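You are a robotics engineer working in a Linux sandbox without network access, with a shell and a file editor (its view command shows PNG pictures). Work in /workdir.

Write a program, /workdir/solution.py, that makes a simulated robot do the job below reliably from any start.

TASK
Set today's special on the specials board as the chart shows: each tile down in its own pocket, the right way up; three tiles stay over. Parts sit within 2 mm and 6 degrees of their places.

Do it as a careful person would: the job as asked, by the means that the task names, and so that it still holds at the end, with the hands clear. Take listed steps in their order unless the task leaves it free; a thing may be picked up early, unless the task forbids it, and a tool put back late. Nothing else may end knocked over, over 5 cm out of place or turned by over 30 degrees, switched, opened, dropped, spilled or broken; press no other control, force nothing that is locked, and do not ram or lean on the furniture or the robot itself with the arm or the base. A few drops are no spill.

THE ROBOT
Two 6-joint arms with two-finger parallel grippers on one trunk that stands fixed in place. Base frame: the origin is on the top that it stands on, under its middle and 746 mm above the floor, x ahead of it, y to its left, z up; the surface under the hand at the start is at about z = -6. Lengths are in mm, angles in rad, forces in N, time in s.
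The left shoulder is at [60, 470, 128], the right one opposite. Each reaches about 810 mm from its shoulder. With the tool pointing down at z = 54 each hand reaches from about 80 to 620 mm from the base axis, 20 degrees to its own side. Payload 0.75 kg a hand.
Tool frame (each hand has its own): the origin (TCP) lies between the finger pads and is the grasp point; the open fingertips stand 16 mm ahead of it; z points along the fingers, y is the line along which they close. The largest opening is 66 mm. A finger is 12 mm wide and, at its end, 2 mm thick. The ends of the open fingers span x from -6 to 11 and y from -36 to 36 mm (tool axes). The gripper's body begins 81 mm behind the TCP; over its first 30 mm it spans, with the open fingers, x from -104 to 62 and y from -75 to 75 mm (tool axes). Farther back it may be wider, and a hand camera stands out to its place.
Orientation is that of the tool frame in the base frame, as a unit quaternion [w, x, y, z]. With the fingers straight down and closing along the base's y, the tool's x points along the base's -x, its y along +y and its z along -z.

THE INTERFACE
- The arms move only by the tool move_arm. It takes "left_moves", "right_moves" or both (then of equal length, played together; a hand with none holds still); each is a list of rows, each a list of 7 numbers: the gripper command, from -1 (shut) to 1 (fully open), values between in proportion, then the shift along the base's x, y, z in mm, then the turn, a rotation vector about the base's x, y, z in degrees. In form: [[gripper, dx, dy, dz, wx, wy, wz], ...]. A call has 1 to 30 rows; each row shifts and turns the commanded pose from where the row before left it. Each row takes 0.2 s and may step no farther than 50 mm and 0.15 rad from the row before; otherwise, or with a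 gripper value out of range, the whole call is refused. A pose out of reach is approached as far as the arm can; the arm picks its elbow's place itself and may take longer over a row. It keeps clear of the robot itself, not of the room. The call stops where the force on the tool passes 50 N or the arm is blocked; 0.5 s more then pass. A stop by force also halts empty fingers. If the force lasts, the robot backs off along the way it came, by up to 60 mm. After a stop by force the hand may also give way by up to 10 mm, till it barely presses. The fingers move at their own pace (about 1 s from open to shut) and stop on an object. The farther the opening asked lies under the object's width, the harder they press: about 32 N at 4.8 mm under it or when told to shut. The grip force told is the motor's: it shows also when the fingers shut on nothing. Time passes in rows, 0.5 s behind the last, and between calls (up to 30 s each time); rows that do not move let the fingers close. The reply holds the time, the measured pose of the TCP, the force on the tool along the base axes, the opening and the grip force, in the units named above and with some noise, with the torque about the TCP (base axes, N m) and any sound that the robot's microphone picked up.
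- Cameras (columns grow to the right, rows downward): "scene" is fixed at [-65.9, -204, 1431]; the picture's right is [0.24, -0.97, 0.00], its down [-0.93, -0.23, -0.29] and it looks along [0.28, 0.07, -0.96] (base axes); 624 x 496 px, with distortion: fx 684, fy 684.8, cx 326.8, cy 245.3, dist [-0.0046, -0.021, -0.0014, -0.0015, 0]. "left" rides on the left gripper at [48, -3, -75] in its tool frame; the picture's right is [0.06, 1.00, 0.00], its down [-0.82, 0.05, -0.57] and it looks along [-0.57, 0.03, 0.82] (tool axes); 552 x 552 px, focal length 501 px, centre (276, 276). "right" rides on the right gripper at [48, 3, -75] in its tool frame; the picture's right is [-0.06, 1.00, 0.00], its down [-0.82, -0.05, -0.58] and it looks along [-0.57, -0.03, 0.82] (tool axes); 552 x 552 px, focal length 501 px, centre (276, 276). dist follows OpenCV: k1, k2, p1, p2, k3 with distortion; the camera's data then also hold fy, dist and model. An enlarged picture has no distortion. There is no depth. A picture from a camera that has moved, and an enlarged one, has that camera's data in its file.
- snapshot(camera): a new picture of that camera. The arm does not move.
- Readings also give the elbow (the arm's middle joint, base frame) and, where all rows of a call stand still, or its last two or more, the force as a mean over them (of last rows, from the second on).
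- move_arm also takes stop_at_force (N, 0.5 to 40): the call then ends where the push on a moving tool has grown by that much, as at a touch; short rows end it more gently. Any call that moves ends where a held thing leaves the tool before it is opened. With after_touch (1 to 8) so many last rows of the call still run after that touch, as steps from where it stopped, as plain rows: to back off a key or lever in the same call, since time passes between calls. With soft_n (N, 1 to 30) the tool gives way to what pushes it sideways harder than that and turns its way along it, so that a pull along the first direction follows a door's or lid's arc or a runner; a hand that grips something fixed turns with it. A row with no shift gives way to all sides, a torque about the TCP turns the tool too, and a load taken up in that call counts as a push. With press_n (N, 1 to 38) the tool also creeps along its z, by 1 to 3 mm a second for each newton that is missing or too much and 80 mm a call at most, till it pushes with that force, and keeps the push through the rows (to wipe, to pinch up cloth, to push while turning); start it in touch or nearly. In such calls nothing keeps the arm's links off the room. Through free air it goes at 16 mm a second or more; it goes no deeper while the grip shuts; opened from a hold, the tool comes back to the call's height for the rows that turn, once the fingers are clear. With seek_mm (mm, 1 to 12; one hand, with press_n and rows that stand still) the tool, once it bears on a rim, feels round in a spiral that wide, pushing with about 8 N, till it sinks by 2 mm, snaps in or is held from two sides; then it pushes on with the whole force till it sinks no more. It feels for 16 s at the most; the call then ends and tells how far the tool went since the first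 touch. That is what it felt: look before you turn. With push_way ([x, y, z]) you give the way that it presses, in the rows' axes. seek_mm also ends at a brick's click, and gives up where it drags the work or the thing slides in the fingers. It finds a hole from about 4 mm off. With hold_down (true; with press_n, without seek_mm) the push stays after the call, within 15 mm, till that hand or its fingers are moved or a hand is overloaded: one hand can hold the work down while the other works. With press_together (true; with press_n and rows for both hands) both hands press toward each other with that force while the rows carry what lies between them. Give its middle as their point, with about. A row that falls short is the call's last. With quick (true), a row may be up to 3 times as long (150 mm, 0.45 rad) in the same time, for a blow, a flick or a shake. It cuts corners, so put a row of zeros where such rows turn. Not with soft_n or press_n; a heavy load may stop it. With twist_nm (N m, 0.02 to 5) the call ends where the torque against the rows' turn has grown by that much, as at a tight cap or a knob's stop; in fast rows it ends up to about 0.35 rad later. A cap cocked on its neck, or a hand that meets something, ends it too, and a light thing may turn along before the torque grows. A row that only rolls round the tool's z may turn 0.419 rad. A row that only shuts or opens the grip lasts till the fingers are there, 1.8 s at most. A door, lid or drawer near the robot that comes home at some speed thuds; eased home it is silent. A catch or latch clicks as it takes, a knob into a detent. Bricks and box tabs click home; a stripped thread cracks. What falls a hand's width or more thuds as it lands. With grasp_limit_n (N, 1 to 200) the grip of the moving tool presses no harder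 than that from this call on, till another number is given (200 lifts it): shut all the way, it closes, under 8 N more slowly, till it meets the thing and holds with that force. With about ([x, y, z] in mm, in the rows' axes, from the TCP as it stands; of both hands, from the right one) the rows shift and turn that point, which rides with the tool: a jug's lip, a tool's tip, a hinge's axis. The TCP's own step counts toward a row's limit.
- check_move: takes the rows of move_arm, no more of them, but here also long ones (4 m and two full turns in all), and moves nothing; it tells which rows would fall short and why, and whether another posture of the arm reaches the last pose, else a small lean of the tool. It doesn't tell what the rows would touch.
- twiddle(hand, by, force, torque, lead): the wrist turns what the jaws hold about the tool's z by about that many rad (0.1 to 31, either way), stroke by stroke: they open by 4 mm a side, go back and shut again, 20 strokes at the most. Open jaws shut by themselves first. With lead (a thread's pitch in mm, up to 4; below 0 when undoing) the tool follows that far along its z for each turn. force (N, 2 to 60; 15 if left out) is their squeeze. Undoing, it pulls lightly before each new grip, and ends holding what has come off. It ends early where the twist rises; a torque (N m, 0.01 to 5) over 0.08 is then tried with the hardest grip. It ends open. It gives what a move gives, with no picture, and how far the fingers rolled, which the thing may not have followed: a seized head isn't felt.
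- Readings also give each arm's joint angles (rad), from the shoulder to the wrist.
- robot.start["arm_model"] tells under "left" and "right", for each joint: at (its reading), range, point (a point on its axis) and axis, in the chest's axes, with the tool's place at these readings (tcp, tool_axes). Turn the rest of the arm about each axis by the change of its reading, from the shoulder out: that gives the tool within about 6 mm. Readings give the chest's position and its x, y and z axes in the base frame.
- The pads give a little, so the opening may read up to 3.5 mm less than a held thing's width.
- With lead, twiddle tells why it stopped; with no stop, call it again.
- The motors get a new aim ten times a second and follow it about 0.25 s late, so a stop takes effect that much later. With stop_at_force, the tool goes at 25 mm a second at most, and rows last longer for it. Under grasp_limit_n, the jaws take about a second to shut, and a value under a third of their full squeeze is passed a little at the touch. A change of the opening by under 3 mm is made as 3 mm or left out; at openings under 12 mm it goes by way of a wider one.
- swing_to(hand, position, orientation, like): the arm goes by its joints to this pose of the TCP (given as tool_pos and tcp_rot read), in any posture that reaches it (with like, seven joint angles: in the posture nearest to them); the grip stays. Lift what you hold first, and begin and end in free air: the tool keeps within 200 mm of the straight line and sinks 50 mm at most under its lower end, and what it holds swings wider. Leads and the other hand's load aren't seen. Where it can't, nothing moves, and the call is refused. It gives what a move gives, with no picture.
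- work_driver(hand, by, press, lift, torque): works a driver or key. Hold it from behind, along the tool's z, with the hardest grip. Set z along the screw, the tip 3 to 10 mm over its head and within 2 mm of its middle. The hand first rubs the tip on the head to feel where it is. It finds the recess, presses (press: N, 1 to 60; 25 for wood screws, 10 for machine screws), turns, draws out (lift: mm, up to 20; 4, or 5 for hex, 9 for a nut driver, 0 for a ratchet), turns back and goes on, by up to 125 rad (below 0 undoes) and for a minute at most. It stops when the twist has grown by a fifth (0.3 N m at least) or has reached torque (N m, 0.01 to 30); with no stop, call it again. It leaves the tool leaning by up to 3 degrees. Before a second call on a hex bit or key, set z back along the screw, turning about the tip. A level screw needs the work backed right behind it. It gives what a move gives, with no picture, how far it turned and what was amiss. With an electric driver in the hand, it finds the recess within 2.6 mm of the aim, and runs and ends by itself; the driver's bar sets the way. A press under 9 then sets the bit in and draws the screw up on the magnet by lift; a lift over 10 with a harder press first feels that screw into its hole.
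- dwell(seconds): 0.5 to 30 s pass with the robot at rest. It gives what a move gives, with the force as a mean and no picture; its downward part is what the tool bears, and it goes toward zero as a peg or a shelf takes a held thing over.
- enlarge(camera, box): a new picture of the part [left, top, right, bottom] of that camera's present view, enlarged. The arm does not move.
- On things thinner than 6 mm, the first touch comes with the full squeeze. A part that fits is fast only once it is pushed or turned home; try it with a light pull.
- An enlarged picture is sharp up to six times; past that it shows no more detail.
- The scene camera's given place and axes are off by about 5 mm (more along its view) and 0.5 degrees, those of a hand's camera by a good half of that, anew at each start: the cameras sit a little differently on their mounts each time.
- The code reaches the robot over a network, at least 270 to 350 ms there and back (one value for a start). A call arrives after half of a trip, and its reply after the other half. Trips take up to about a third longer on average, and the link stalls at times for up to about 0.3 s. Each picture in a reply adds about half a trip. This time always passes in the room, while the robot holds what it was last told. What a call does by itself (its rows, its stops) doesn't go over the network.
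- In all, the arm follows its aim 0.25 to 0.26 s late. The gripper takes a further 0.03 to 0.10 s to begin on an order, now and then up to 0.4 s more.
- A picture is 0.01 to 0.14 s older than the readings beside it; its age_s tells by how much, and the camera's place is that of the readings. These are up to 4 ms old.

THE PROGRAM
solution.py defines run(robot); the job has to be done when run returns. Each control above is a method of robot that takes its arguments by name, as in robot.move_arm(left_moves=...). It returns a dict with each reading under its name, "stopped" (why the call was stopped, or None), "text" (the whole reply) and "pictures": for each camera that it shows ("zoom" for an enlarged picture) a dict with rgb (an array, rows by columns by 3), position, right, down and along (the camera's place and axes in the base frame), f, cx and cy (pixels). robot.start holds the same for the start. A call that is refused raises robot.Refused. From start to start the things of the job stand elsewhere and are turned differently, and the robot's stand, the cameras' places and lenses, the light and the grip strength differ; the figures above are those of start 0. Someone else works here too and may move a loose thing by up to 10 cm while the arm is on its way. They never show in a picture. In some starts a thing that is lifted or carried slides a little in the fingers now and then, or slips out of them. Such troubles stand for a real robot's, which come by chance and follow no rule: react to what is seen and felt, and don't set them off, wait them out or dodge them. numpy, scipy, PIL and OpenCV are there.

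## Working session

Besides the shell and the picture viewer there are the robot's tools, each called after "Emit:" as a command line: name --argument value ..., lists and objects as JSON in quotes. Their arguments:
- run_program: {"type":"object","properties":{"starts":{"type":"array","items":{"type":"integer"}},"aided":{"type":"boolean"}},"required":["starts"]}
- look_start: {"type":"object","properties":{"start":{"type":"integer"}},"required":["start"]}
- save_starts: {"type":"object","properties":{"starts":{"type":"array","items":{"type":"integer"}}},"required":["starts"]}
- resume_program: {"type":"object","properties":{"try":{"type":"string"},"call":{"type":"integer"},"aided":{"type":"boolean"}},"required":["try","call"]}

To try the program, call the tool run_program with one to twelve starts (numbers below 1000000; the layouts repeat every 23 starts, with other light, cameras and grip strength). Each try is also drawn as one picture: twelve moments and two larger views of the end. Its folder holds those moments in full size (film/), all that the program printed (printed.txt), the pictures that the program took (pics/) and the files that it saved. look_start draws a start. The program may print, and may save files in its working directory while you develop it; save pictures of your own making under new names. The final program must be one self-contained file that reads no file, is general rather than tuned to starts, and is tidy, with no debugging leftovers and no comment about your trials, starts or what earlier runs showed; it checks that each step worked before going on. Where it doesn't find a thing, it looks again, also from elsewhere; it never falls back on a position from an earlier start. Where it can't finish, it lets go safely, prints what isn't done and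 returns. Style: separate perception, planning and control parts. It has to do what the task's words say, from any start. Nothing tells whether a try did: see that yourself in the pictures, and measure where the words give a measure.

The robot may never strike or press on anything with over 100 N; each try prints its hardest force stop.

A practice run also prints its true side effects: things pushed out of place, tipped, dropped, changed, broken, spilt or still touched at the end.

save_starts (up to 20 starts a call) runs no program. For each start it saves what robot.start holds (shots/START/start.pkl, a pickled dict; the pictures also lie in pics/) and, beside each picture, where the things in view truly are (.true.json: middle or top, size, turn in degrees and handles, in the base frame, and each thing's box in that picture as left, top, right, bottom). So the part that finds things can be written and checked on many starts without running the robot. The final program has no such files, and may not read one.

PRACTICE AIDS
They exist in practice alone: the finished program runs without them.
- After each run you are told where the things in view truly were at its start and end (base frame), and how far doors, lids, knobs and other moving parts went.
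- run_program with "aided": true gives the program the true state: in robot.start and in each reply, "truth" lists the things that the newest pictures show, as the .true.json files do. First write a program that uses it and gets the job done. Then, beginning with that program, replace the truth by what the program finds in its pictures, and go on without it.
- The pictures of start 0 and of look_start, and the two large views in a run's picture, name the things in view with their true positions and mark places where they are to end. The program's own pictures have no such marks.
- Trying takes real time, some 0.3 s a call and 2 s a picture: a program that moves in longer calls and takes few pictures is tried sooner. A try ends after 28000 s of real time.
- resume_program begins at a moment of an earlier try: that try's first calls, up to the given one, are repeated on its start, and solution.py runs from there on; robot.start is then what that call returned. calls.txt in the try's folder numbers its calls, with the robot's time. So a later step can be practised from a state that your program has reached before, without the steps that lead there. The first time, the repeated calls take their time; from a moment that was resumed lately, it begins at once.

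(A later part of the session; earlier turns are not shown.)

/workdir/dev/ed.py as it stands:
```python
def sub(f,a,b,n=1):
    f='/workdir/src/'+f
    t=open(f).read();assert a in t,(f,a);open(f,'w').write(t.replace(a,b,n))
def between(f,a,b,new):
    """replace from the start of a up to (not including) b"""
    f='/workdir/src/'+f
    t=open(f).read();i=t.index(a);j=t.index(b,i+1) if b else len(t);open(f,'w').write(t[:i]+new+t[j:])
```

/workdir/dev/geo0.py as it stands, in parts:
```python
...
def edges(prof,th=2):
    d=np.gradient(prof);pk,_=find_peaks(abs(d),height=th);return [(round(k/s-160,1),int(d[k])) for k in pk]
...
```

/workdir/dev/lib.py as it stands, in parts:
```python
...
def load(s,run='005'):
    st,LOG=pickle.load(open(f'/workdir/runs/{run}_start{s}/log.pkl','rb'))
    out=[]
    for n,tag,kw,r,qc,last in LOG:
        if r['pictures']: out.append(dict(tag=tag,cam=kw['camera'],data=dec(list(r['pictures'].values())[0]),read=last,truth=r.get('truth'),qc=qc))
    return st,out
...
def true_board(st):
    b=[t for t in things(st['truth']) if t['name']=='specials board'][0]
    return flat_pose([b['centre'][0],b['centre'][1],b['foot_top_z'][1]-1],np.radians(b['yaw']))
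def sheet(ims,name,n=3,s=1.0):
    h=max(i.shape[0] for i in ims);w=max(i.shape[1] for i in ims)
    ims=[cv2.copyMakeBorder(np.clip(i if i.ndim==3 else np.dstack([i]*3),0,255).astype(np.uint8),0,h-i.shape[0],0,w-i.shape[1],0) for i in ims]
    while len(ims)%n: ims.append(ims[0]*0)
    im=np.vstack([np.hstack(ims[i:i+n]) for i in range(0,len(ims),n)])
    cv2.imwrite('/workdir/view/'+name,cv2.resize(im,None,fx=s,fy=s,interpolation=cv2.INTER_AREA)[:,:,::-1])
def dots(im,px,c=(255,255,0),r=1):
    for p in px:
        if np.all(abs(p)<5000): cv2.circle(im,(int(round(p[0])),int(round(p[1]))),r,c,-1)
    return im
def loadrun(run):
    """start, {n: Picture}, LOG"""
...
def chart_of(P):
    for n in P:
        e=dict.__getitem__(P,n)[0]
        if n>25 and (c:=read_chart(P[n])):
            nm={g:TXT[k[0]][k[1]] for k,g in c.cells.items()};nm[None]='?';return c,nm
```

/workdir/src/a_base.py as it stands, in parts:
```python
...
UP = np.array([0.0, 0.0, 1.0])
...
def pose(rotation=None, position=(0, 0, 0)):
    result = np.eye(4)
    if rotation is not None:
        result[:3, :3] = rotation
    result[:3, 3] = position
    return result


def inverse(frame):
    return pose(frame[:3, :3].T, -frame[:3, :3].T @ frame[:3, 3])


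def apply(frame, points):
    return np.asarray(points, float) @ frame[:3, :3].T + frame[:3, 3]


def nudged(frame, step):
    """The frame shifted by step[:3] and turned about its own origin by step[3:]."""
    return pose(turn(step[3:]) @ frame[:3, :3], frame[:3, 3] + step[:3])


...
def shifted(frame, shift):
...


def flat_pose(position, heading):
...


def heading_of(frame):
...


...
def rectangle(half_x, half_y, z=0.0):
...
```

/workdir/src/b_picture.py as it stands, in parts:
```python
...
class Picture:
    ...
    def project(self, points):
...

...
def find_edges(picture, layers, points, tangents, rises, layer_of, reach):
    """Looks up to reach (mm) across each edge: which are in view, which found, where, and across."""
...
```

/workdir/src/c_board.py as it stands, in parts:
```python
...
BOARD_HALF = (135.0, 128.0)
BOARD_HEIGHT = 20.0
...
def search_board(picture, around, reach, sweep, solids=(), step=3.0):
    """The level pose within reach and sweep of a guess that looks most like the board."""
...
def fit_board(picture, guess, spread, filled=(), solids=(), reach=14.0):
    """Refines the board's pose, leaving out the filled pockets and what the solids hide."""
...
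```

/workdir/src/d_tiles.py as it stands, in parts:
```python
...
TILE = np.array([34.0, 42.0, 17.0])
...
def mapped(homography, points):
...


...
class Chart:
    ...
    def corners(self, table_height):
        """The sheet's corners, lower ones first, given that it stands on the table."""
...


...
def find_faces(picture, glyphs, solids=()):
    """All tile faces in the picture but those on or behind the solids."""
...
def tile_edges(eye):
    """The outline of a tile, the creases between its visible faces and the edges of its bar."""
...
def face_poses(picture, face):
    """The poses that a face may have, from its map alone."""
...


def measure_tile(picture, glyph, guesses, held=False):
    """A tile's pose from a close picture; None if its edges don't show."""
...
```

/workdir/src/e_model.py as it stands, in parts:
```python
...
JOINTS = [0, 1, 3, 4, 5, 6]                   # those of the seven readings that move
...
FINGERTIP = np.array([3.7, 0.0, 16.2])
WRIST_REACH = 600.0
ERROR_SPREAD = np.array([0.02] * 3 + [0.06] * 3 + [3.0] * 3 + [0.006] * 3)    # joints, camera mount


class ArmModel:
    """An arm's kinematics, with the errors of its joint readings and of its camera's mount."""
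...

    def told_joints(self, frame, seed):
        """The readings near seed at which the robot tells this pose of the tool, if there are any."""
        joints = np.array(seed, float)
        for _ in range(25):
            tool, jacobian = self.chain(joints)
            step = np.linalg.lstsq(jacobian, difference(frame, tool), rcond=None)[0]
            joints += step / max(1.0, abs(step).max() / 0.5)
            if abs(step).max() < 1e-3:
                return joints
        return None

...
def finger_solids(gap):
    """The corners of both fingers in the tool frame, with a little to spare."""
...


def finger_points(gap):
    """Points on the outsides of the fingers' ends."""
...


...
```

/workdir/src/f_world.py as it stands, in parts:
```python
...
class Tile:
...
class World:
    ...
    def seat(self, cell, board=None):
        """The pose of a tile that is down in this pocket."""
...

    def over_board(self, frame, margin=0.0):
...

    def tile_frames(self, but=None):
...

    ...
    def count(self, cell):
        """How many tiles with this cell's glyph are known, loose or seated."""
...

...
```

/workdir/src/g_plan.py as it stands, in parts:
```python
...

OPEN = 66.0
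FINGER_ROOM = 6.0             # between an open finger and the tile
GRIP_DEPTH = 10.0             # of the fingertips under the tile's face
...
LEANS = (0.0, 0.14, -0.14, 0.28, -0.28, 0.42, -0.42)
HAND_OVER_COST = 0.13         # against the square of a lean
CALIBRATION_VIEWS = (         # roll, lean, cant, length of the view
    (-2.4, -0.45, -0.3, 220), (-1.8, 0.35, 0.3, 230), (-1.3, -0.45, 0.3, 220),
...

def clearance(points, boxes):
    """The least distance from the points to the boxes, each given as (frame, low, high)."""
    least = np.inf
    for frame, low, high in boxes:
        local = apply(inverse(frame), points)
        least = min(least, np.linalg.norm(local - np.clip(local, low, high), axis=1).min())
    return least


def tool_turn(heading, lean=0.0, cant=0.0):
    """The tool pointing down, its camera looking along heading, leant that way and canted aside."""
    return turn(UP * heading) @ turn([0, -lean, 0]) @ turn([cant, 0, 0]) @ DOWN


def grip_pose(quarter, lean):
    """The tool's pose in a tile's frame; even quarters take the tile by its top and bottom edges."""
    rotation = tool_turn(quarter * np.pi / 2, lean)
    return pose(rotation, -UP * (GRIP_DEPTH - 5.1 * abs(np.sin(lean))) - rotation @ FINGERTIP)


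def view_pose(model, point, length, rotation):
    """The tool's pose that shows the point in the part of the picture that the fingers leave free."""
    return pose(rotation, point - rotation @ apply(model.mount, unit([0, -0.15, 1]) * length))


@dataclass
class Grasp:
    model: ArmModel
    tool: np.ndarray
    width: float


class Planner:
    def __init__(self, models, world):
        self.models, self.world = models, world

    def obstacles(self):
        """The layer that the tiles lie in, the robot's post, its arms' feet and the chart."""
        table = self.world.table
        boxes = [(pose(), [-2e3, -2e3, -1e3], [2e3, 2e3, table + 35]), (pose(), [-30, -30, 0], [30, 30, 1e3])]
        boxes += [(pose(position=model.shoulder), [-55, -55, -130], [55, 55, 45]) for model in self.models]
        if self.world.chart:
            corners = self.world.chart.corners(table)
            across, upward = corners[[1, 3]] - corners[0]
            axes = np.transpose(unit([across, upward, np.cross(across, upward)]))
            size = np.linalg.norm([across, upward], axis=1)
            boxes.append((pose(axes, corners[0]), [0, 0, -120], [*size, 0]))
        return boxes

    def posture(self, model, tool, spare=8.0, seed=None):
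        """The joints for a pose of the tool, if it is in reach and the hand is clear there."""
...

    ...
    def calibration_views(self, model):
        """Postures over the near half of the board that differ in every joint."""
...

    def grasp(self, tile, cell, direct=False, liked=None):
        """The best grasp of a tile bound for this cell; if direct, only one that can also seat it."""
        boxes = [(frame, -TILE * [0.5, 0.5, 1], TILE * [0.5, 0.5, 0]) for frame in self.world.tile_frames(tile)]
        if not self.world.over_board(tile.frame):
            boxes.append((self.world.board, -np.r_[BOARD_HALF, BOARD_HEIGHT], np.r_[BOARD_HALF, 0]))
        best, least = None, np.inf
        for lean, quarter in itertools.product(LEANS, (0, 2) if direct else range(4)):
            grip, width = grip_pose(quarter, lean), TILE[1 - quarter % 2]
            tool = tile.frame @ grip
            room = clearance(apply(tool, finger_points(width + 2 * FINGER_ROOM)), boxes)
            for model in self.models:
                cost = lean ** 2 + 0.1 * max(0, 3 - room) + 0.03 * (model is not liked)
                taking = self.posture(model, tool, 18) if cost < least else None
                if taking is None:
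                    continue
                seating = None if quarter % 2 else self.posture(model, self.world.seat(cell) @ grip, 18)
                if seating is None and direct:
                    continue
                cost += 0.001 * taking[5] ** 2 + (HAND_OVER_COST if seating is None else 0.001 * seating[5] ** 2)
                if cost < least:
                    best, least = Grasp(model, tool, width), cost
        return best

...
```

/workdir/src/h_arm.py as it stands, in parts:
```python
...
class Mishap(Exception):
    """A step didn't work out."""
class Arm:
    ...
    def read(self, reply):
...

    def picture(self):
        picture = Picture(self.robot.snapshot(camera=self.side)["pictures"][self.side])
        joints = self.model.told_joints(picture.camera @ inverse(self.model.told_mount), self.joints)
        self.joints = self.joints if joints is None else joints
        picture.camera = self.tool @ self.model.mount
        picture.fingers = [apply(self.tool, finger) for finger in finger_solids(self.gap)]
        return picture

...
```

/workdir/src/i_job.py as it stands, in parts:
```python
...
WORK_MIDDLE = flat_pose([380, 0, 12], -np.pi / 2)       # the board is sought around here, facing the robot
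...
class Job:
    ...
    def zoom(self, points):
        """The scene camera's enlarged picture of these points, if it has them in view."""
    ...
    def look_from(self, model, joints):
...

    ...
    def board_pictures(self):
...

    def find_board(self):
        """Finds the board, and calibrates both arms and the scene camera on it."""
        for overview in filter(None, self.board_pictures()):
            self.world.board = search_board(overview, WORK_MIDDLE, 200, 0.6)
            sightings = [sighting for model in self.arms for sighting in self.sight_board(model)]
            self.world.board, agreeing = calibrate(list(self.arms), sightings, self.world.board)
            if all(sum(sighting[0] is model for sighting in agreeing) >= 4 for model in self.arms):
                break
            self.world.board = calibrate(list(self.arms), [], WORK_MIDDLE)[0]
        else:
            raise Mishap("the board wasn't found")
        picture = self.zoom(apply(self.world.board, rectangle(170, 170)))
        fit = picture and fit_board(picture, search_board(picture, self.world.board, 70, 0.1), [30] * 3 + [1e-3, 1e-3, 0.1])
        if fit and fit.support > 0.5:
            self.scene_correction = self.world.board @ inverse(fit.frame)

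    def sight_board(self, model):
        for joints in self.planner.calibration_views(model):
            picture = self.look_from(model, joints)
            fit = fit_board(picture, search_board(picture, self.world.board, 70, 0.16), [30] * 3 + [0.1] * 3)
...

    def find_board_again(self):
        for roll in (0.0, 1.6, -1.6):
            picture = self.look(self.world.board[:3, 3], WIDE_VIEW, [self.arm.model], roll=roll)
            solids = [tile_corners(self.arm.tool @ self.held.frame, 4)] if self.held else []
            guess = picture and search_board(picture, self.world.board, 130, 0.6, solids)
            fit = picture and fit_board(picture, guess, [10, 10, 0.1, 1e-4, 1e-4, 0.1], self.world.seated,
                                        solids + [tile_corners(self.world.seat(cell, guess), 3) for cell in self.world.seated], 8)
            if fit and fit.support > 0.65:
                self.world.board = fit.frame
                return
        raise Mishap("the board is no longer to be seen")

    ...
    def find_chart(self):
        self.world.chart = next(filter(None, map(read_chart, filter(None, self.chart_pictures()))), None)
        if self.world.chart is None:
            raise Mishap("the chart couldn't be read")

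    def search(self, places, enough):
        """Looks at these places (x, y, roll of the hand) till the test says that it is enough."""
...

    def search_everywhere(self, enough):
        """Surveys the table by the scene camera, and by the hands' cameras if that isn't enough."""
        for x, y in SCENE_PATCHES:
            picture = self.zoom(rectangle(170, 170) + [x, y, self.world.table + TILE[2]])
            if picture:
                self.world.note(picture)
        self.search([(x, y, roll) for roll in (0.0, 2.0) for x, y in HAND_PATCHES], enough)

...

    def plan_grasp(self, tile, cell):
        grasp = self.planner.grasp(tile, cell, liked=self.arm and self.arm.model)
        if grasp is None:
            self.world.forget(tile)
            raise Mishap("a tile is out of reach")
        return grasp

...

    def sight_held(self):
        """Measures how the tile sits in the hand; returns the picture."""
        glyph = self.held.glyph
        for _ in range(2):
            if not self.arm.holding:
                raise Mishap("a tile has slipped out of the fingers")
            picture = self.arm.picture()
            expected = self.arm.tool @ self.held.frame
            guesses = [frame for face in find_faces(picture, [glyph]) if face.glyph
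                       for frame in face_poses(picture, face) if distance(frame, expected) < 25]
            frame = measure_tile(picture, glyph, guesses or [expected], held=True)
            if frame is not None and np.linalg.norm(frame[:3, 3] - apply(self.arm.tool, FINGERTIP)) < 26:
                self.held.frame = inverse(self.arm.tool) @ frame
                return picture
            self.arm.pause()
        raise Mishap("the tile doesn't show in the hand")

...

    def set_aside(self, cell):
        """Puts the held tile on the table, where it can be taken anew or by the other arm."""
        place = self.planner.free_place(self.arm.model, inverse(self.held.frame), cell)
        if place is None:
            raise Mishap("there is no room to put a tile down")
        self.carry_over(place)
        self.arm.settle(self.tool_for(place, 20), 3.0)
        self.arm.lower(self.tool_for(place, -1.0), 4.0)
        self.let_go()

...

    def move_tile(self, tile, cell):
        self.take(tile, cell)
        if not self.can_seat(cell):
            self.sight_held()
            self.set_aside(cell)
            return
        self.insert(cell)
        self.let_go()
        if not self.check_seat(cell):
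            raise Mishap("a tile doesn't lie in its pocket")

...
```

View /workdir/view/a.png

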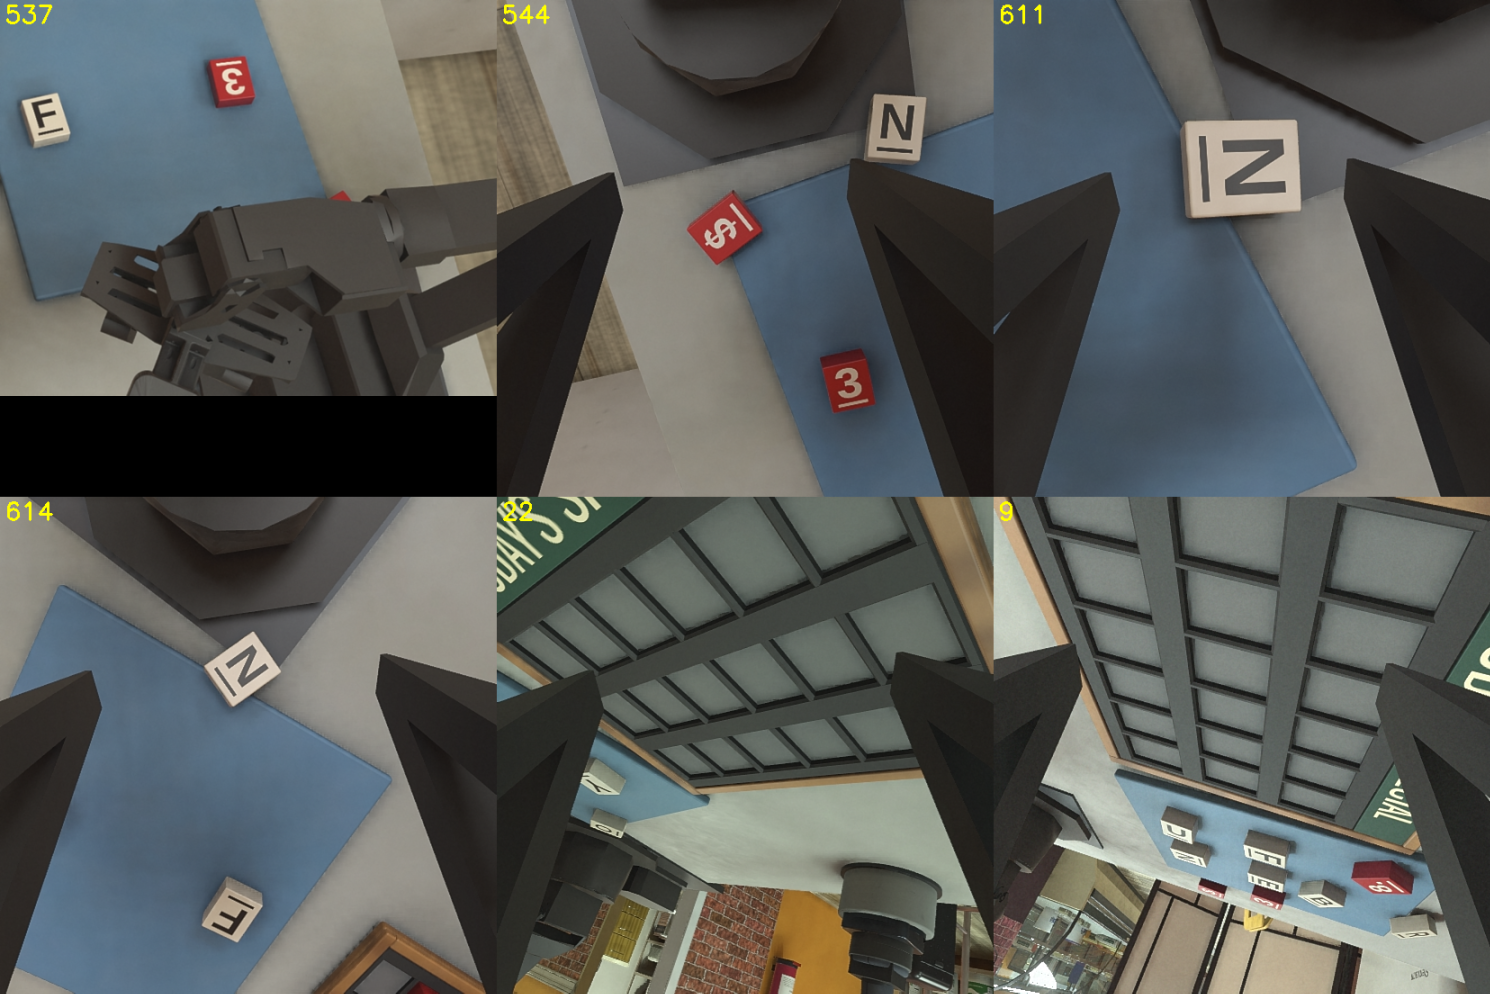

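View /workdir/runs/012_start9/film.png

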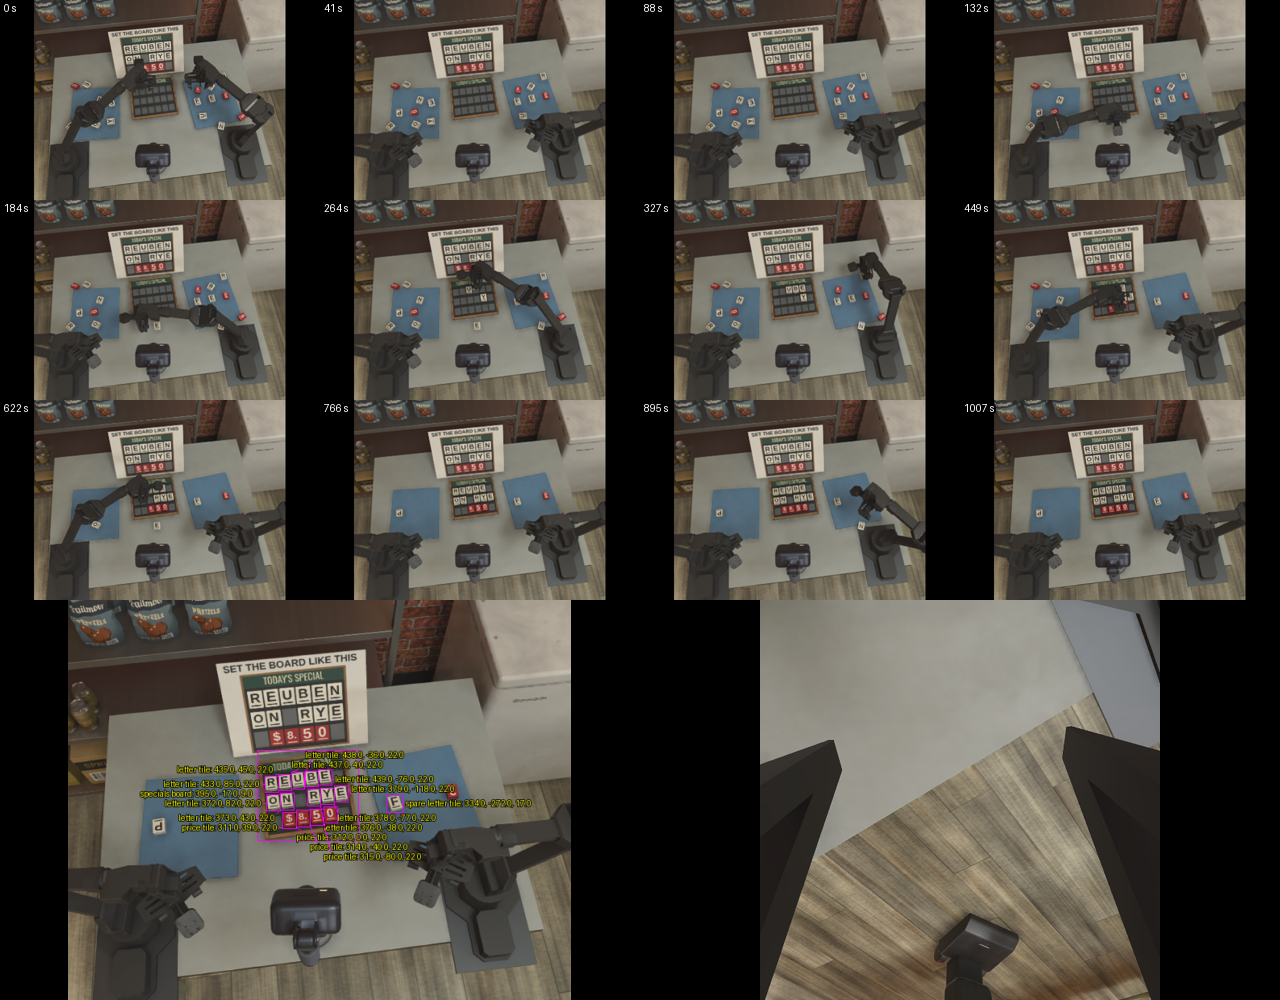

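```bash
cd /workdir && cat > /tmp/e.py <<'E'
exec(open('/workdir/dev/ed.py').read())
between('g_plan.py','def clearance','def tool_turn','''@dataclass
class Box:
    frame: np.ndarray
    low: tuple
    high: tuple
    rounding: float = 0.0

    def distance_to(self, points):
        local = apply(inverse(self.frame), points)
        return np.linalg.norm(local - np.clip(local, self.low, self.high), axis=1).min() - self.rounding


def clearance(points, boxes):
    return min((box.distance_to(points) for box in boxes), default=np.inf)


''')
between('g_plan.py','        boxes = [(pose(), [-2e3','        if self.world.chart','''        boxes = [Box(pose(), (-2e3, -2e3, -1e3), (2e3, 2e3, table + 35)), Box(pose(), (0, 0, 0), (0, 0, 1e3), 38)]
        boxes += [Box(pose(position=model.shoulder), (0, 0, -130), (0, 0, -10), 50) for model in self.models]
''')
sub('g_plan.py',"boxes.append((pose(axes, corners[0]), [0, 0, -120], [*size, 0]))","boxes.append(Box(pose(axes, corners[0]), (0, 0, -120), (*size, 0)))")
between('g_plan.py','def grip_pose','def view_pose','''def grip_pose(quarter, lean, cant):
    """The tool's pose in a tile's frame; even quarters take the tile by its top and bottom edges."""
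    rotation = tool_turn(quarter * np.pi / 2, lean, cant)
    depth = GRIP_DEPTH - 5.1 * abs(np.sin(lean)) - 5 * abs(cant)
    return pose(rotation, -UP * depth - rotation @ FINGERTIP)


''')
between('g_plan.py','LEANS = ','CALIBRATION_VIEWS','''LEANS = (0.0, 0.14, -0.14, 0.28, -0.28, 0.42, -0.42, 0.56, -0.56)
CANTS = (0.0, 0.2, -0.2)
HAND_OVER_COST, CANT_COST = 0.2, 0.4          # against the square of a lean
''')
sub('g_plan.py',"""    width: float

""","""    width: float
    cost: float

""")
between('g_plan.py','    def grasp(',None,'''    def grasp(self, tile, cell, liked=None, direct=False, spare=18.0):
        """The best grasp of a tile bound for this cell; if direct, only one that can also seat it."""
        boxes = [Box(frame, -TILE * [0.5, 0.5, 1], TILE * [0.5, 0.5, 0]) for frame in self.world.tile_frames(tile)]
        if not self.world.over_board(tile.frame):
            boxes.append(Box(self.world.board, -np.r_[BOARD_HALF, BOARD_HEIGHT], np.r_[BOARD_HALF, 0]))
        best, least = None, np.inf
        for cant, lean, quarter in itertools.product(CANTS, LEANS, range(4)):
            may_seat = not (cant or quarter % 2 or abs(lean) > 0.5)
            if lean ** 2 + CANT_COST * bool(cant) >= least or (direct and not may_seat):
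                continue
            grip, width = grip_pose(quarter, lean, cant), TILE[1 - quarter % 2]
            tool = tile.frame @ grip
            room = clearance(apply(tool, finger_points(width + 2 * FINGER_ROOM)), boxes)
            for model in self.models:
                cost = lean ** 2 + CANT_COST * bool(cant) + 0.15 * max(0, 3 - room) + 0.015 * (model is not liked)
                taking = self.posture(model, tool, spare) if cost < least else None
                if taking is None or self.posture(model, shifted(tool, UP * 45), spare / 2) is None:
                    continue
                seating = self.posture(model, self.world.seat(cell) @ grip, spare) if may_seat else None
                if seating is None and direct:
                    continue
                cost += 0.001 * taking[5] ** 2 + (HAND_OVER_COST if seating is None else 0.001 * seating[5] ** 2)
                if cost < least:
                    best, least = Grasp(model, tool, width, cost), cost
        return best

    def free_place(self, model, grip, cell):
        """A pose on the table for a tile held in this grip, from which it is best taken to its cell."""
        best, least = None, np.inf
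        for gap, aside in itertools.product((55, 85), (0, 35, -35, 70, -70, 105, -105, 140, -140)):
            position = apply(self.world.board, [aside, -BOARD_HALF[1] - gap, TILE[2] - BOARD_HEIGHT])
            if any(np.linalg.norm(frame[:3, 3] - position) < 70 for frame in self.world.tile_frames()):
                continue
            for eighth in (0, 4, 1, -1, 3, -3, 2, -2):
                place = flat_pose(position, heading_of(self.world.board) + eighth * np.pi / 4)
                if self.posture(model, place @ grip, 18) is not None:
                    onward = self.grasp(Tile(None, place, True), cell, direct=True, spare=24)
                    cost = (onward.cost if onward else 1.0) + abs(aside) / 5000
                    if cost < least:
                        best, least = place, cost
            if least < 0.12:
                break
        return best
''')
between('i_job.py','    def find_board(self)','    def find_board_again','''    def find_board(self):
        """Finds the board, and calibrates both arms and the scene camera on it."""
        for overview in filter(None, self.board_pictures()):
            self.world.board = search_board(overview, WORK_MIDDLE, 200, 0.6)
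            views = [(model, self.look_from(model, joints), self.arm.joints)
                     for model in self.arms for joints in self.planner.calibration_views(model)]
            board = calibrate_on_views(list(self.arms), views, self.world.board)
            if board is not None:
                break
        else:
            raise Mishap("the board wasn't found")
        self.world.board = board
        picture = self.zoom(apply(board, rectangle(170, 170)))
        if picture:
            fit = fit_board(picture, search_board(picture, board, 70, 0.1), [30] * 3 + [1e-3, 1e-3, 0.1])
            if fit.support > 0.5:
                self.scene_correction = board @ inverse(fit.frame)

''')
t=open('/workdir/src/e_model.py').read().rstrip('\n')
t+='''


def calibrate_on_views(models, views, board):
    """Calibrates on views (model, picture, joints) of the board; returns it, or None if too few show it.

    Each round's models tell better where to look for the board, so more of the slanting views join in.
    """
    for _ in range(3):
        sightings = []
        for model, picture, joints in views:
            model.place_camera(picture, joints, OPEN)
            fit = fit_board(picture, search_board(picture, board, 60, 0.12), [30] * 3 + [0.1] * 3)
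            if fit.support > 0.8 and fit.count > 40:
                sightings.append((model, joints, inverse(picture.camera) @ fit.frame))
        board, sightings = calibrate(models, sightings, board)
        if len(sightings) == len(views):
            break
    if all(sum(sighting[0] is model for sighting in sightings) >= 4 for model in models):
        return board
    calibrate(models, [], board)
    return None
'''
open('/workdir/src/e_model.py','w').write(t)
sub('e_model.py','    def told_joints','''    def place_camera(self, picture, joints, gap):
        """Tells a hand's picture where its camera and the fingers truly were."""
        tool = self.tool(joints)
        picture.camera = tool @ self.mount
        picture.fingers = [apply(tool, finger) for finger in finger_solids(gap)]

    def told_joints''')
between('h_arm.py','        picture.camera = self.tool @','        return picture','''        self.model.place_camera(picture, self.joints, self.gap)
''')
sub('g_plan.py','OPEN = 66.0\n','')
sub('e_model.py','WRIST_REACH = 600.0\n','WRIST_REACH = 600.0\nOPEN = 66.0\n')
sub('i_job.py',"self.planner.grasp(tile, cell, liked=self.arm and self.arm.model)","self.planner.grasp(tile, cell, liked) or self.planner.grasp(tile, cell, liked, spare=6)")
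sub('i_job.py',"    def plan_grasp(self, tile, cell):\n","    def plan_grasp(self, tile, cell):\n        liked = self.arm and self.arm.model\n")
E
python /tmp/e.py; cat > /tmp/t.py <<'E'
exec(open('/workdir/dev/lib.py').read())
for s in (2,1,4):
    st,P,LOG=loadrun(f'012_start{s}')
    M={s:ArmModel(st,s) for s in('left','right')}
    views=[]
    for e in LOG[:37]:
        if e['name']=='snapshot' and e['kw']['camera']!='scene':
            m=M[e['kw']['camera']];p=P[e['n']];views.append((m,p,m.told_joints(p.tool,np.array(last[m.side+'_joint angles'])[JOINTS])))
        elif e['name']=='snapshot': ov=P[e['n']]
        elif e['name']=='move_arm': last=e['reply']
    oc=calibrate
    def calibrate(m,s_,b):
        r=oc(m,s_,b);print(len(s_),len(r[1]),len(views),r[0][:3,3],*[(x.errors*([1e3]*6+[1]*3+[1e3]*3)).round(0) for x in m]);return r
    t=time.time();calibrate_on_views(list(M.values()),views,search_board(ov,WORK_MIDDLE,200,.6));print(time.time()-t,true_board(st)[:3,3]);calibrate=oc
M=list(M.values())
w=World(true_board(st));w.chart=chart_of(P)[0];pl=Planner(M,w)
rng=np.random.default_rng(0)
for r in (120,135,150,170,540,560,580,600,630):
  o=[]
  for tilt in (0,.28,.44):
    n=c=0;t=time.time()
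    for k in range(20):
        b=rng.uniform(-.3,.7 if r<300 else .45);a=rng.uniform(0,6.3)
        f=nudged(flat_pose([60+r*np.cos(b),-470+r*np.sin(b),w.table+22],rng.uniform(0,6.3)),np.r_[0,0,0,tilt*np.cos(a),tilt*np.sin(a),0])
        g=pl.grasp(Tile(None,f,True),(0,5)) or pl.grasp(Tile(None,f,True),(0,5),spare=6);n+=g is None;c+=bool(g and g.cost>.59)
    o.append((n,c,round((time.time()-t)/20,2)))
  print(r,o)
E
python /tmp/t.py
```

```text
9 9 15 [380.41 -34.05  17.02] [-21. -14.  12.  68. -14. -17.  -2.   2.   2.  -4.   3.  -0.] [-40. -12.  12.  81.  13. -44.   1.  -1.   1.  -5.   3.  -0.]
15 15 15 [380.3  -34.92  17.68] [-18. -11.   9.  67. -15. -15.  -1.   2.   1.  -2.   4.  -0.] [-41. -14.  15.  82.  13. -45.   1.  -1.   1.  -5.   1.  -0.]
4.279189109802246 [380. -33.  17.]
10 10 15 [371.27  25.7   10.71] [ 30.   9. -17. -76.  25.  42.   1.   1.  -4.  -2.  -8.  -1.] [ 23.   3.  -3. -46. -10.  55.  -3.   0.  -0.   3.  -4.   0.]
15 15 15 [371.59  25.75  10.47] [ 30.  10. -19. -77.  26.  42.   0.   0.  -4.  -3.  -7.  -0.] [ 23.   4.  -4. -46. -10.  55.  -3.   0.  -0.   3.  -3.   0.]
4.618970632553101 [372.  24.  11.]
14 14 15 [405.87  29.52  17.46] [ -3.  -3.  -2.  26. -30.   9.  -3.   2.   5.   2.  -2.  -0.] [-13.  -7.  -6.  29.   2. -72.   1.  -0.  -3.  -1.  -3.  -1.]
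15 15 15 [405.91  29.46  17.48] [ -3.  -3.  -2.  26. -30.   9.  -3.   2.   5.   2.  -2.  -0.] [-13.  -8.  -6.  29.   2. -72.   1.  -0.  -3.  -1.  -3.  -1.]
4.9571099281311035 [401.  31.  15.]
120 [(0, 0, 0.01), (0, 5, 0.02), (0, 14, 0.03)]
135 [(0, 0, 0.01), (0, 0, 0.01), (0, 6, 0.02)]
150 [(0, 0, 0.01), (0, 0, 0.01), (0, 6, 0.02)]
170 [(0, 0, 0.01), (0, 0, 0.01), (0, 0, 0.01)]
540 [(0, 0, 0.01), (0, 0, 0.01), (0, 1, 0.01)]
560 [(0, 0, 0.01), (0, 0, 0.01), (0, 4, 0.02)]
580 [(0, 1, 0.01), (0, 3, 0.02), (1, 5, 0.02)]
600 [(1, 1, 0.02), (2, 2, 0.03), (7, 7, 0.04)]
630 [(5, 2, 0.03), (4, 2, 0.03), (10, 5, 0.05)]
```

```bash
cd /workdir && cat > dev/stats.py <<'E'
# python dev/stats.py 012   summary of each try of a run (traced builds)
import sys,glob,re,pickle,numpy as np
from collections import Counter
for d in sorted(glob.glob(f'/workdir/runs/{sys.argv[1]}_start*'),key=lambda d:int(d.split('start')[1])):
    T=open(d+'/trace.txt').read();L=T.splitlines()
    st,LOG=pickle.load(open(d+'/log.pkl','rb'))
    ins=[];cur=None;slides=[];prev=None
    for l in L:
        w=l.split()
        if len(w)<3: continue
        if w[2]=='insert': ins.append(0);cur=1
        if w[2] in('let_go','recover'): cur=None;prev=None
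        if w[2]=='lower' and cur: ins[-1]+=1
        if w[2]=='sight_held':
            v=np.array(re.findall(r'-?\d+\.\d*',l.split(']',1)[1]),float)[:6]
            if prev is not None and (abs(v-prev)[:3].max()>1.3 or abs(v-prev)[3:].max()>4): slides.append((int(w[0]),(v-prev).round(1).tolist()))
            prev=v
    print(d.split('/')[-1],L[-1].strip(),'| goes',dict(Counter(ins)),'asides',T.count(' set_aside'),'checks',T.count('check_seat ('),'/',T.count('is_seated [0] True'),'refind',T.count('find_board_again'),'searches',T.count('search_everywhere'))
    for l,n in Counter(re.sub(r'^ *\d+ +[\d.]+ +','',l)[:160] for l in L if re.search('MISHAP|STOPPED|TEXT|Traceback',l)).items(): print('    ',n,'x',l,[x.split()[0] for x in L if l in x][:6])
    if slides: print('     slides',slides[:6])
    if st.get('truth'):
        first={};T0=st['truth']
        n0=next((int(l.split()[0]) for l in L if 'move_tile' in l),0)
        seen={(t['name'],*t['centre'],t['yaw'],t['tilt']) for e in LOG[:n0] for t in e['reply'].get('truth') or []}
        S=sorted(seen);odd=[(a,b) for a in S for b in S if a<b and a[0]==b[0] and np.hypot(a[1]-b[1],a[2]-b[2])<(38 if 'board' not in a[0] else 150)]
        cnt=Counter(a[0] for a in S)
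        if odd or cnt['letter tile']>11 or cnt['price tile']>4: print('     moved early',dict(cnt),odd[:3])
        B=[tuple(t['centre'][:2]+[t['yaw']]) for e in LOG for t in e['reply'].get('truth') or [] if t['name']=='specials board']
        if len(set(B))>1: print('     board',list(dict.fromkeys(B)))
E
python dev/stats.py 012; python dev/stats.py 011 | cut -c1-250
```

```text
012_start1 575  773.9  END real 851 cpu 38 | goes {1: 15} asides 4 checks 15 / 15 refind 0 searches 1
     board [(372.0, 24.0, -102.0), (373.0, 24.0, -102.0)]
012_start2 101  221.0  END real 201 cpu 9 | goes {} asides 0 checks 0 / 0 refind 0 searches 0
     1 x MISHAP the board wasn't found ['100']
012_start3 544  802.0  END real 856 cpu 39 | goes {1: 14, 2: 1} asides 3 checks 15 / 15 refind 0 searches 1
012_start4 835 1137.1  END real 1196 cpu 47 | goes {1: 13, 3: 1, 2: 1} asides 13 checks 15 / 15 refind 0 searches 1
     slides [(566, [0.8, -0.4, -1.5, -0.7, 2.5, -0.3])]
012_start5 703  965.9  END real 1033 cpu 43 | goes {1: 11, 2: 4} asides 7 checks 15 / 15 refind 0 searches 1
     slides [(484, [1.5, 0.1, -1.5, 1.8, -1.0, 1.4])]
012_start6 588  824.0  END real 914 cpu 40 | goes {4: 1, 1: 14} asides 3 checks 17 / 17 refind 1 searches 1
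     slides [(131, [1.2, 0.0, -0.5, -1.9, -5.1, -1.2]), (140, [-0.1, 0.1, 0.9, -4.1, -3.2, -2.1])]
012_start7 547  803.0  END real 863 cpu 37 | goes {1: 14, 2: 1} asides 2 checks 15 / 15 refind 0 searches 1
012_start9 707 1006.4  END real 1052 cpu 48 | goes {1: 11, 2: 3, 0: 1} asides 5 checks 14 / 14 refind 0 searches 2
     1 x MISHAP a pose is out of reach ['560']
     20 x MISHAP a tile is out of reach ['611', '616', '621', '626', '631', '636']
011_start0 628  925.7  END real 925 cpu 40 | goes {1: 14, 2: 1} asides 6 checks 15 / 15 refind 0 searches 0
     1 x MISHAP the tile doesn't show in the hand ['504']
011_start6 1313 1752.1  END real 1882 cpu 86 | goes {1: 15, 6: 2, 0: 11} asides 17 checks 14 / 14 refind 66 searches 0
     14 x MISHAP a tile doesn't go into its pocket ['379', '448', '707', '838', '884', '932']
     1 x MISHAP a tile isn't where it was ['521']
```

```bash
cd /workdir && cat > dev/goes.py <<'E'
import sys,glob
for d in sorted(glob.glob(f'/workdir/runs/{sys.argv[1]}_start{sys.argv[2] if len(sys.argv)>2 else "*"}')):
    L=open(d+'/trace.txt').read().splitlines();blk=None
    for l in L:
        w=l.split()
        if len(w)<3: continue
        if w[2]=='plan_grasp': g=l
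        if w[2]=='insert': blk=[l]
        elif blk and w[2] in('let_go','recover'):
            if sum(' lower' in x for x in blk)>1:
                print(d[-7:],blk[0].split()[-1],g.split('G(')[1].split()[0],g.split()[-2])
                for a,b,c,e in zip(blk,blk[1:],blk[2:],blk[4:]):
                    if ' lower' in b: print('   ',b.split()[0],' '.join(a.split()[2:]),' '.join(b.split()[2:]),' '.join(e.split()[4:]).split('seat-known')[0])
            blk=None
        elif blk: blk.append(l)
E
python dev/goes.py 012
```

```text
_start3 (0,1) left t1.3
    390 settle [1] [-0.1 -0.2 0.5 -0. -0. 0. ] lower [2] [0.1 0.1 0.2 0.3 0.1 0.2] tile-seat [-0. 0.1 -1.3 1.8 -0.8 -0.2] 
    402 settle [4] [0.4 0.2 0.3 0.2 0.1 0.3] lower [3] [-0.4 0.2 0.1 0.5 0.2 0.3] tile-seat [-0.6 0.3 -0.5 0.7 0.2 0.3] 
_start4 (0,3) right t15.5
    387 settle [8] [ 0.7 0. 1.1 0.3 0. -0.4] lower [4] [ 0.3 0.9 4.1 -0. 0.4 -0.3] tile-seat [ 0.2 0.9 2.5 0.2 0.4 -0.2] 
    399 settle [2] [ 0.3 0.2 0.8 0.3 -0.2 -0.1] lower [3] [ 0.2 0.8 3.8 0. -0.1 -0.2] tile-seat [ 0.2 1.1 2.6 -1.2 0.3 -0.1] 
    413 settle [3] [-0.4 0.4 1.2 -0.2 0.3 0.3] lower [5] [ 0. 0.3 1.5 0. 0. -0. ] tile-seat [-0. 0.2 0.1 0. 0.1 -0.1] 
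_start4 (1,4) left t8.1
    561 settle [1] [-0.3 0.1 -0.8 -0.1 0.5 -0. ] lower [2] [ 0.2 -0.1 -0.3 0.3 0.2 -0.2] tile-seat [-0.2 -0.8 -2. -2.3 1. -0.5] 
    576 settle [6] [ 0.5 -0.3 -1.1 -0.2 -0. 0. ] lower [4] [ 0.5 -0. 0.1 0.2 0.2 -0.1] tile-seat [ 0. -0.7 -0.8 -0.9 0.3 0.3] 
_start5 (0,4) right t0.3
    261 settle [1] [ 0.1 -0.3 0.7 -0.1 -0.2 0.1] lower [4] [ 0.5 -0.6 -0. -0.1 0.1 0. ] tile-seat [ 0.2 -1.2 -2.5 -2.5 -0.1 0.2] 
    270 settle [2] [-0.1 0.5 0.6 0.3 0.1 0.1] lower [3] [-0.5 -1.3 0.2 -0.6 0.7 0.1] tile-seat [-0.4 -1.4 -1.2 -1. 0.8 0.1] 
_start5 (2,2) right t1.2
    332 settle [0] [-0.2 -0.1 -0.6 -0.1 0.4 0.1] lower [2] [0.7 2.5 5. 0.4 0.1 0.1] tile-seat [0.6 2.8 4. 0.4 0.2 0.2] 
    341 settle [2] [-0.5 0.3 -0.2 -0.3 0.1 0.1] lower [4] [ 0.6 0.4 2.1 0.1 -0. -0. ] tile-seat [0.6 0.3 0.9 0.1 0.1 0.1] 
_start5 (0,2) left t8.8
    480 settle [2] [-0.2 -0.2 0.1 0. 0.1 -0. ] lower [3] [-0.6 -0.4 0.2 0.4 0.4 -0.1] tile-seat [-0.2 -1.4 -1.9 0.5 -0.8 1.2] 
    490 settle [3] [ 0.1 0.3 -0.6 -0.1 -0.2 0. ] lower [3] [ 0.2 -0.5 0.7 0.2 -0. -0. ] tile-seat [ 0.2 -0.3 -0.7 -0.2 -0.1 0. ] 
_start5 (0,1) left t1.1
    555 settle [2] [ 0.3 0.4 -0.1 -0.1 -0.2 -0.6] lower [3] [-0.6 0.2 0.7 0. 0.3 -0.4] tile-seat [-0.5 -0.2 -1.4 -1.5 -0.7 0.2] 
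    571 settle [8] [-0.4 -0.2 0.6 0. -0.2 -0.3] lower [4] [-0.4 0. 0.3 0.4 0.3 -0.2] tile-seat [-0.7 -0.2 -0.7 -0.2 -0. -0. ] 
_start6 (2,1) right t10.0
    100 settle [8] [-0.3 0.5 1.6 0.2 0.1 -0. ] lower [4] [ 0.5 0.9 1.1 -0.1 0.2 -0.1] tile-seat [ 0.2 1.8 1.5 -3.8 -2.3 0.8] 
    118 settle [8] [ 0.9 -0.3 2.6 0.2 0.2 -0.3] lower [5] [ 0.1 0.6 1.4 0.1 0.3 -0.4] tile-seat [-0.1 1.8 1.5 -3.6 -2.3 0.6] 
    130 settle [3] [ 0.4 0.3 1. 0.5 0.4 -0.2] lower [4] [-0.4 0.7 1. 0.3 0.5 -0.5] tile-seat [-0.8 0.5 1. -5. -1.3 0.3] 
    147 settle [2] [-0.3 0.4 -1.4 -0.1 -0.6 0.3] lower [5] [ 0. 0.6 1. 0.2 -0.2 0. ] tile-seat [ 0.2 0.6 0.3 -0.7 0.5 0.1] 
_start7 (0,0) left t0.4
    452 settle [1] [-0.2 -0.5 0.4 -0.4 0.2 -0.1] lower [2] [-0.6 -0.5 -0.4 -0.2 0.1 -0. ] tile-seat [-0.8 -0.3 -1.4 -1.9 -0.6 0.2] 
    465 settle [5] [-0.4 -0.3 0.3 -0.1 -0.2 -0.3] lower [3] [-0.1 -0.3 0.6 0.2 0.3 -0.2] tile-seat [-0.4 -0.4 -1.1 -1.4 0.1 0.1] 
_start9 (0,0) left t0.3
    397 settle [3] [ 0.4 0.1 0.3 -0.4 0. 0.2] lower [3] [-0.6 -0.1 0.4 -0.1 0.5 0.2] tile-seat [-1. -0.6 -1.5 -1.6 0.2 0.4] 
    408 settle [2] [-0.1 -0.1 -0.3 0.2 -0.1 -0. ] lower [4] [-0.4 -0.4 0.6 0.5 0.5 -0.1] tile-seat [-0.3 -0.7 -0.6 0.1 0.6 -0.1] 
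_start9 (0,1) left t0.6
    510 settle [1] [-0.4 -0.3 -0.8 -0.5 0.1 -0.3] lower [3] [ 0.5 -0.9 3. -0.3 0.2 -0.2] tile-seat [ 0.3 -0.9 2.3 -0.5 0.3 -0.2] 
    524 settle [8] [ 0.2 -0.7 2.4 -0.2 -0.2 -0.4] lower [3] [-0.2 -0.1 0.5 0.4 0.2 -0.3] tile-seat [-0.4 -0.2 -0.2 -0.3 0. -0. ] 
_start9 (2,1) right t1.7
    593 settle [3] [ 0.1 0.5 1.3 -0.4 0.1 -0.2] lower [3] [ 0. -0. -1.1 -0.5 0.1 0.1] tile-seat [-0.1 -0.1 -1.2 -1.7 -0.9 0.5] 
    602 settle [1] [-0.2 -0.2 -0. 0.4 -0.6 0.2] lower [4] [-0.3 -0.8 0.2 -0.2 0.1 0.2] tile-seat [-0.6 -0.7 -0.5 -0.4 0.4 0.2] 
```

```bash
cd /workdir && grep -E "sight_held" runs/012_start6/trace.txt | sed -n 2,13p | cut -c1-100; cat > dev/held.py <<'E'
# collects the held-tile pictures of runs: (run, n, name, measured pose in tool)
exec(open('/workdir/dev/lib.py').read())
import re
def holds(run):
    out=[];cur=None
    for l in open(f'/workdir/runs/{run}/trace.txt'):
        w=l.split()
        if len(w)<4: continue
        if w[2]=='take': cur=(w[3][1],[]);out.append(cur)
        if w[2]=='sight_held': cur[1].append(int(w[0]))
    return [h for h in out if len(h[1])>2]
def draw(p,frame,layers,box=None):
    im=np.clip(p.rgb*1.5,0,255).astype(np.uint8)
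    pts,tg,rs,lo,wt=map(np.array,zip(*tile_edges(apply(inverse(frame),p.eye))))
    iv,found,px,nrm=find_edges(p,layers,apply(frame,pts),tg@frame[:3,:3].T,rs@frame[:3,:3].T,lo,1.0)
    dots(im,p.project(apply(frame,pts)),(0,255,255));dots(im,px[found],(255,255,0))
    c=p.project(frame[:3,3]).astype(int);c=np.clip(c,170,552-170)
    return im[c[1]-170:c[1]+170,c[0]-170:c[0]+170]
E
cat > /tmp/t.py <<'E'
exec(open('/workdir/dev/held.py').read())
ims=[]
for run,ns in (('012_start6',(87,101,122,131,140,148)),('012_start5',(256,262))):
    st,P,LOG=loadrun(run);ch,nm=chart_of(P)
    for n in ns:
        n=min(P,key=lambda k:abs(k-n));p=P[n];f=min((f for f in find_faces(p,ch.glyphs) if f.glyph),key=lambda f:np.linalg.norm(mapped(f.homography,[0,0])-[276,200]))
        fr=measure_tile(p,f.glyph,face_poses(p,f),True)
        ims.append(draw(p,fr,cv2.GaussianBlur(p.rgb, (0, 0), 1.0) / (-100 if f.glyph.light else 100)))
sheet(ims,'a.png',4,1.15)
E
python /tmp/t.py
```

```text
  85  150.8     sight_held [1] [ 6.6 -0.3  5.1] [ -0.4 -15.1  -0.3] gap 40.7
  88  153.5     sight_held [1] [ 5.4 -0.1  6.2] [  1.9 -12.2   1. ] gap 40.7
 101  166.5     sight_held [1] [ 6.7 -0.2  5.2] [ -0.5 -15.9  -0.2] gap 40.7
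 105  170.2     sight_held [1] [ 5.5 -0.1  6.1] [  2.2 -12.2   1.2] gap 40.7
 119  184.6     sight_held [1] [ 6.7 -0.2  5.3] [ -0.4 -16.   -0.2] gap 40.7
 123  188.4     sight_held [1] [ 5.5 -0.1  6.1] [  2.1 -12.4   1.1] gap 40.7
 131  196.7     sight_held [1] [ 6.7 -0.1  5.6] [  0.2 -17.5  -0.1] gap 40.7
 137  212.1     sight_held [1] [ 6.8 -0.3  4.6] [  4.  -14.2   2. ] gap 40.7
 140  214.9     sight_held [1] [ 6.7 -0.2  5.5] [ -0.1 -17.4  -0.1] gap 40.7
 148  222.9     sight_held [1] [ 6.8 -0.1  5.4] [  0.5 -18.4  -0.1] gap 40.7
 165  250.2     sight_held [1] [ 2.2 -0.2  7.1] [-0.7 14.4  0.1] gap 40.7
 172  257.1     sight_held [1] [ 2.2 -0.2  7. ] [-0.8 14.7  0.1] gap 40.7
```

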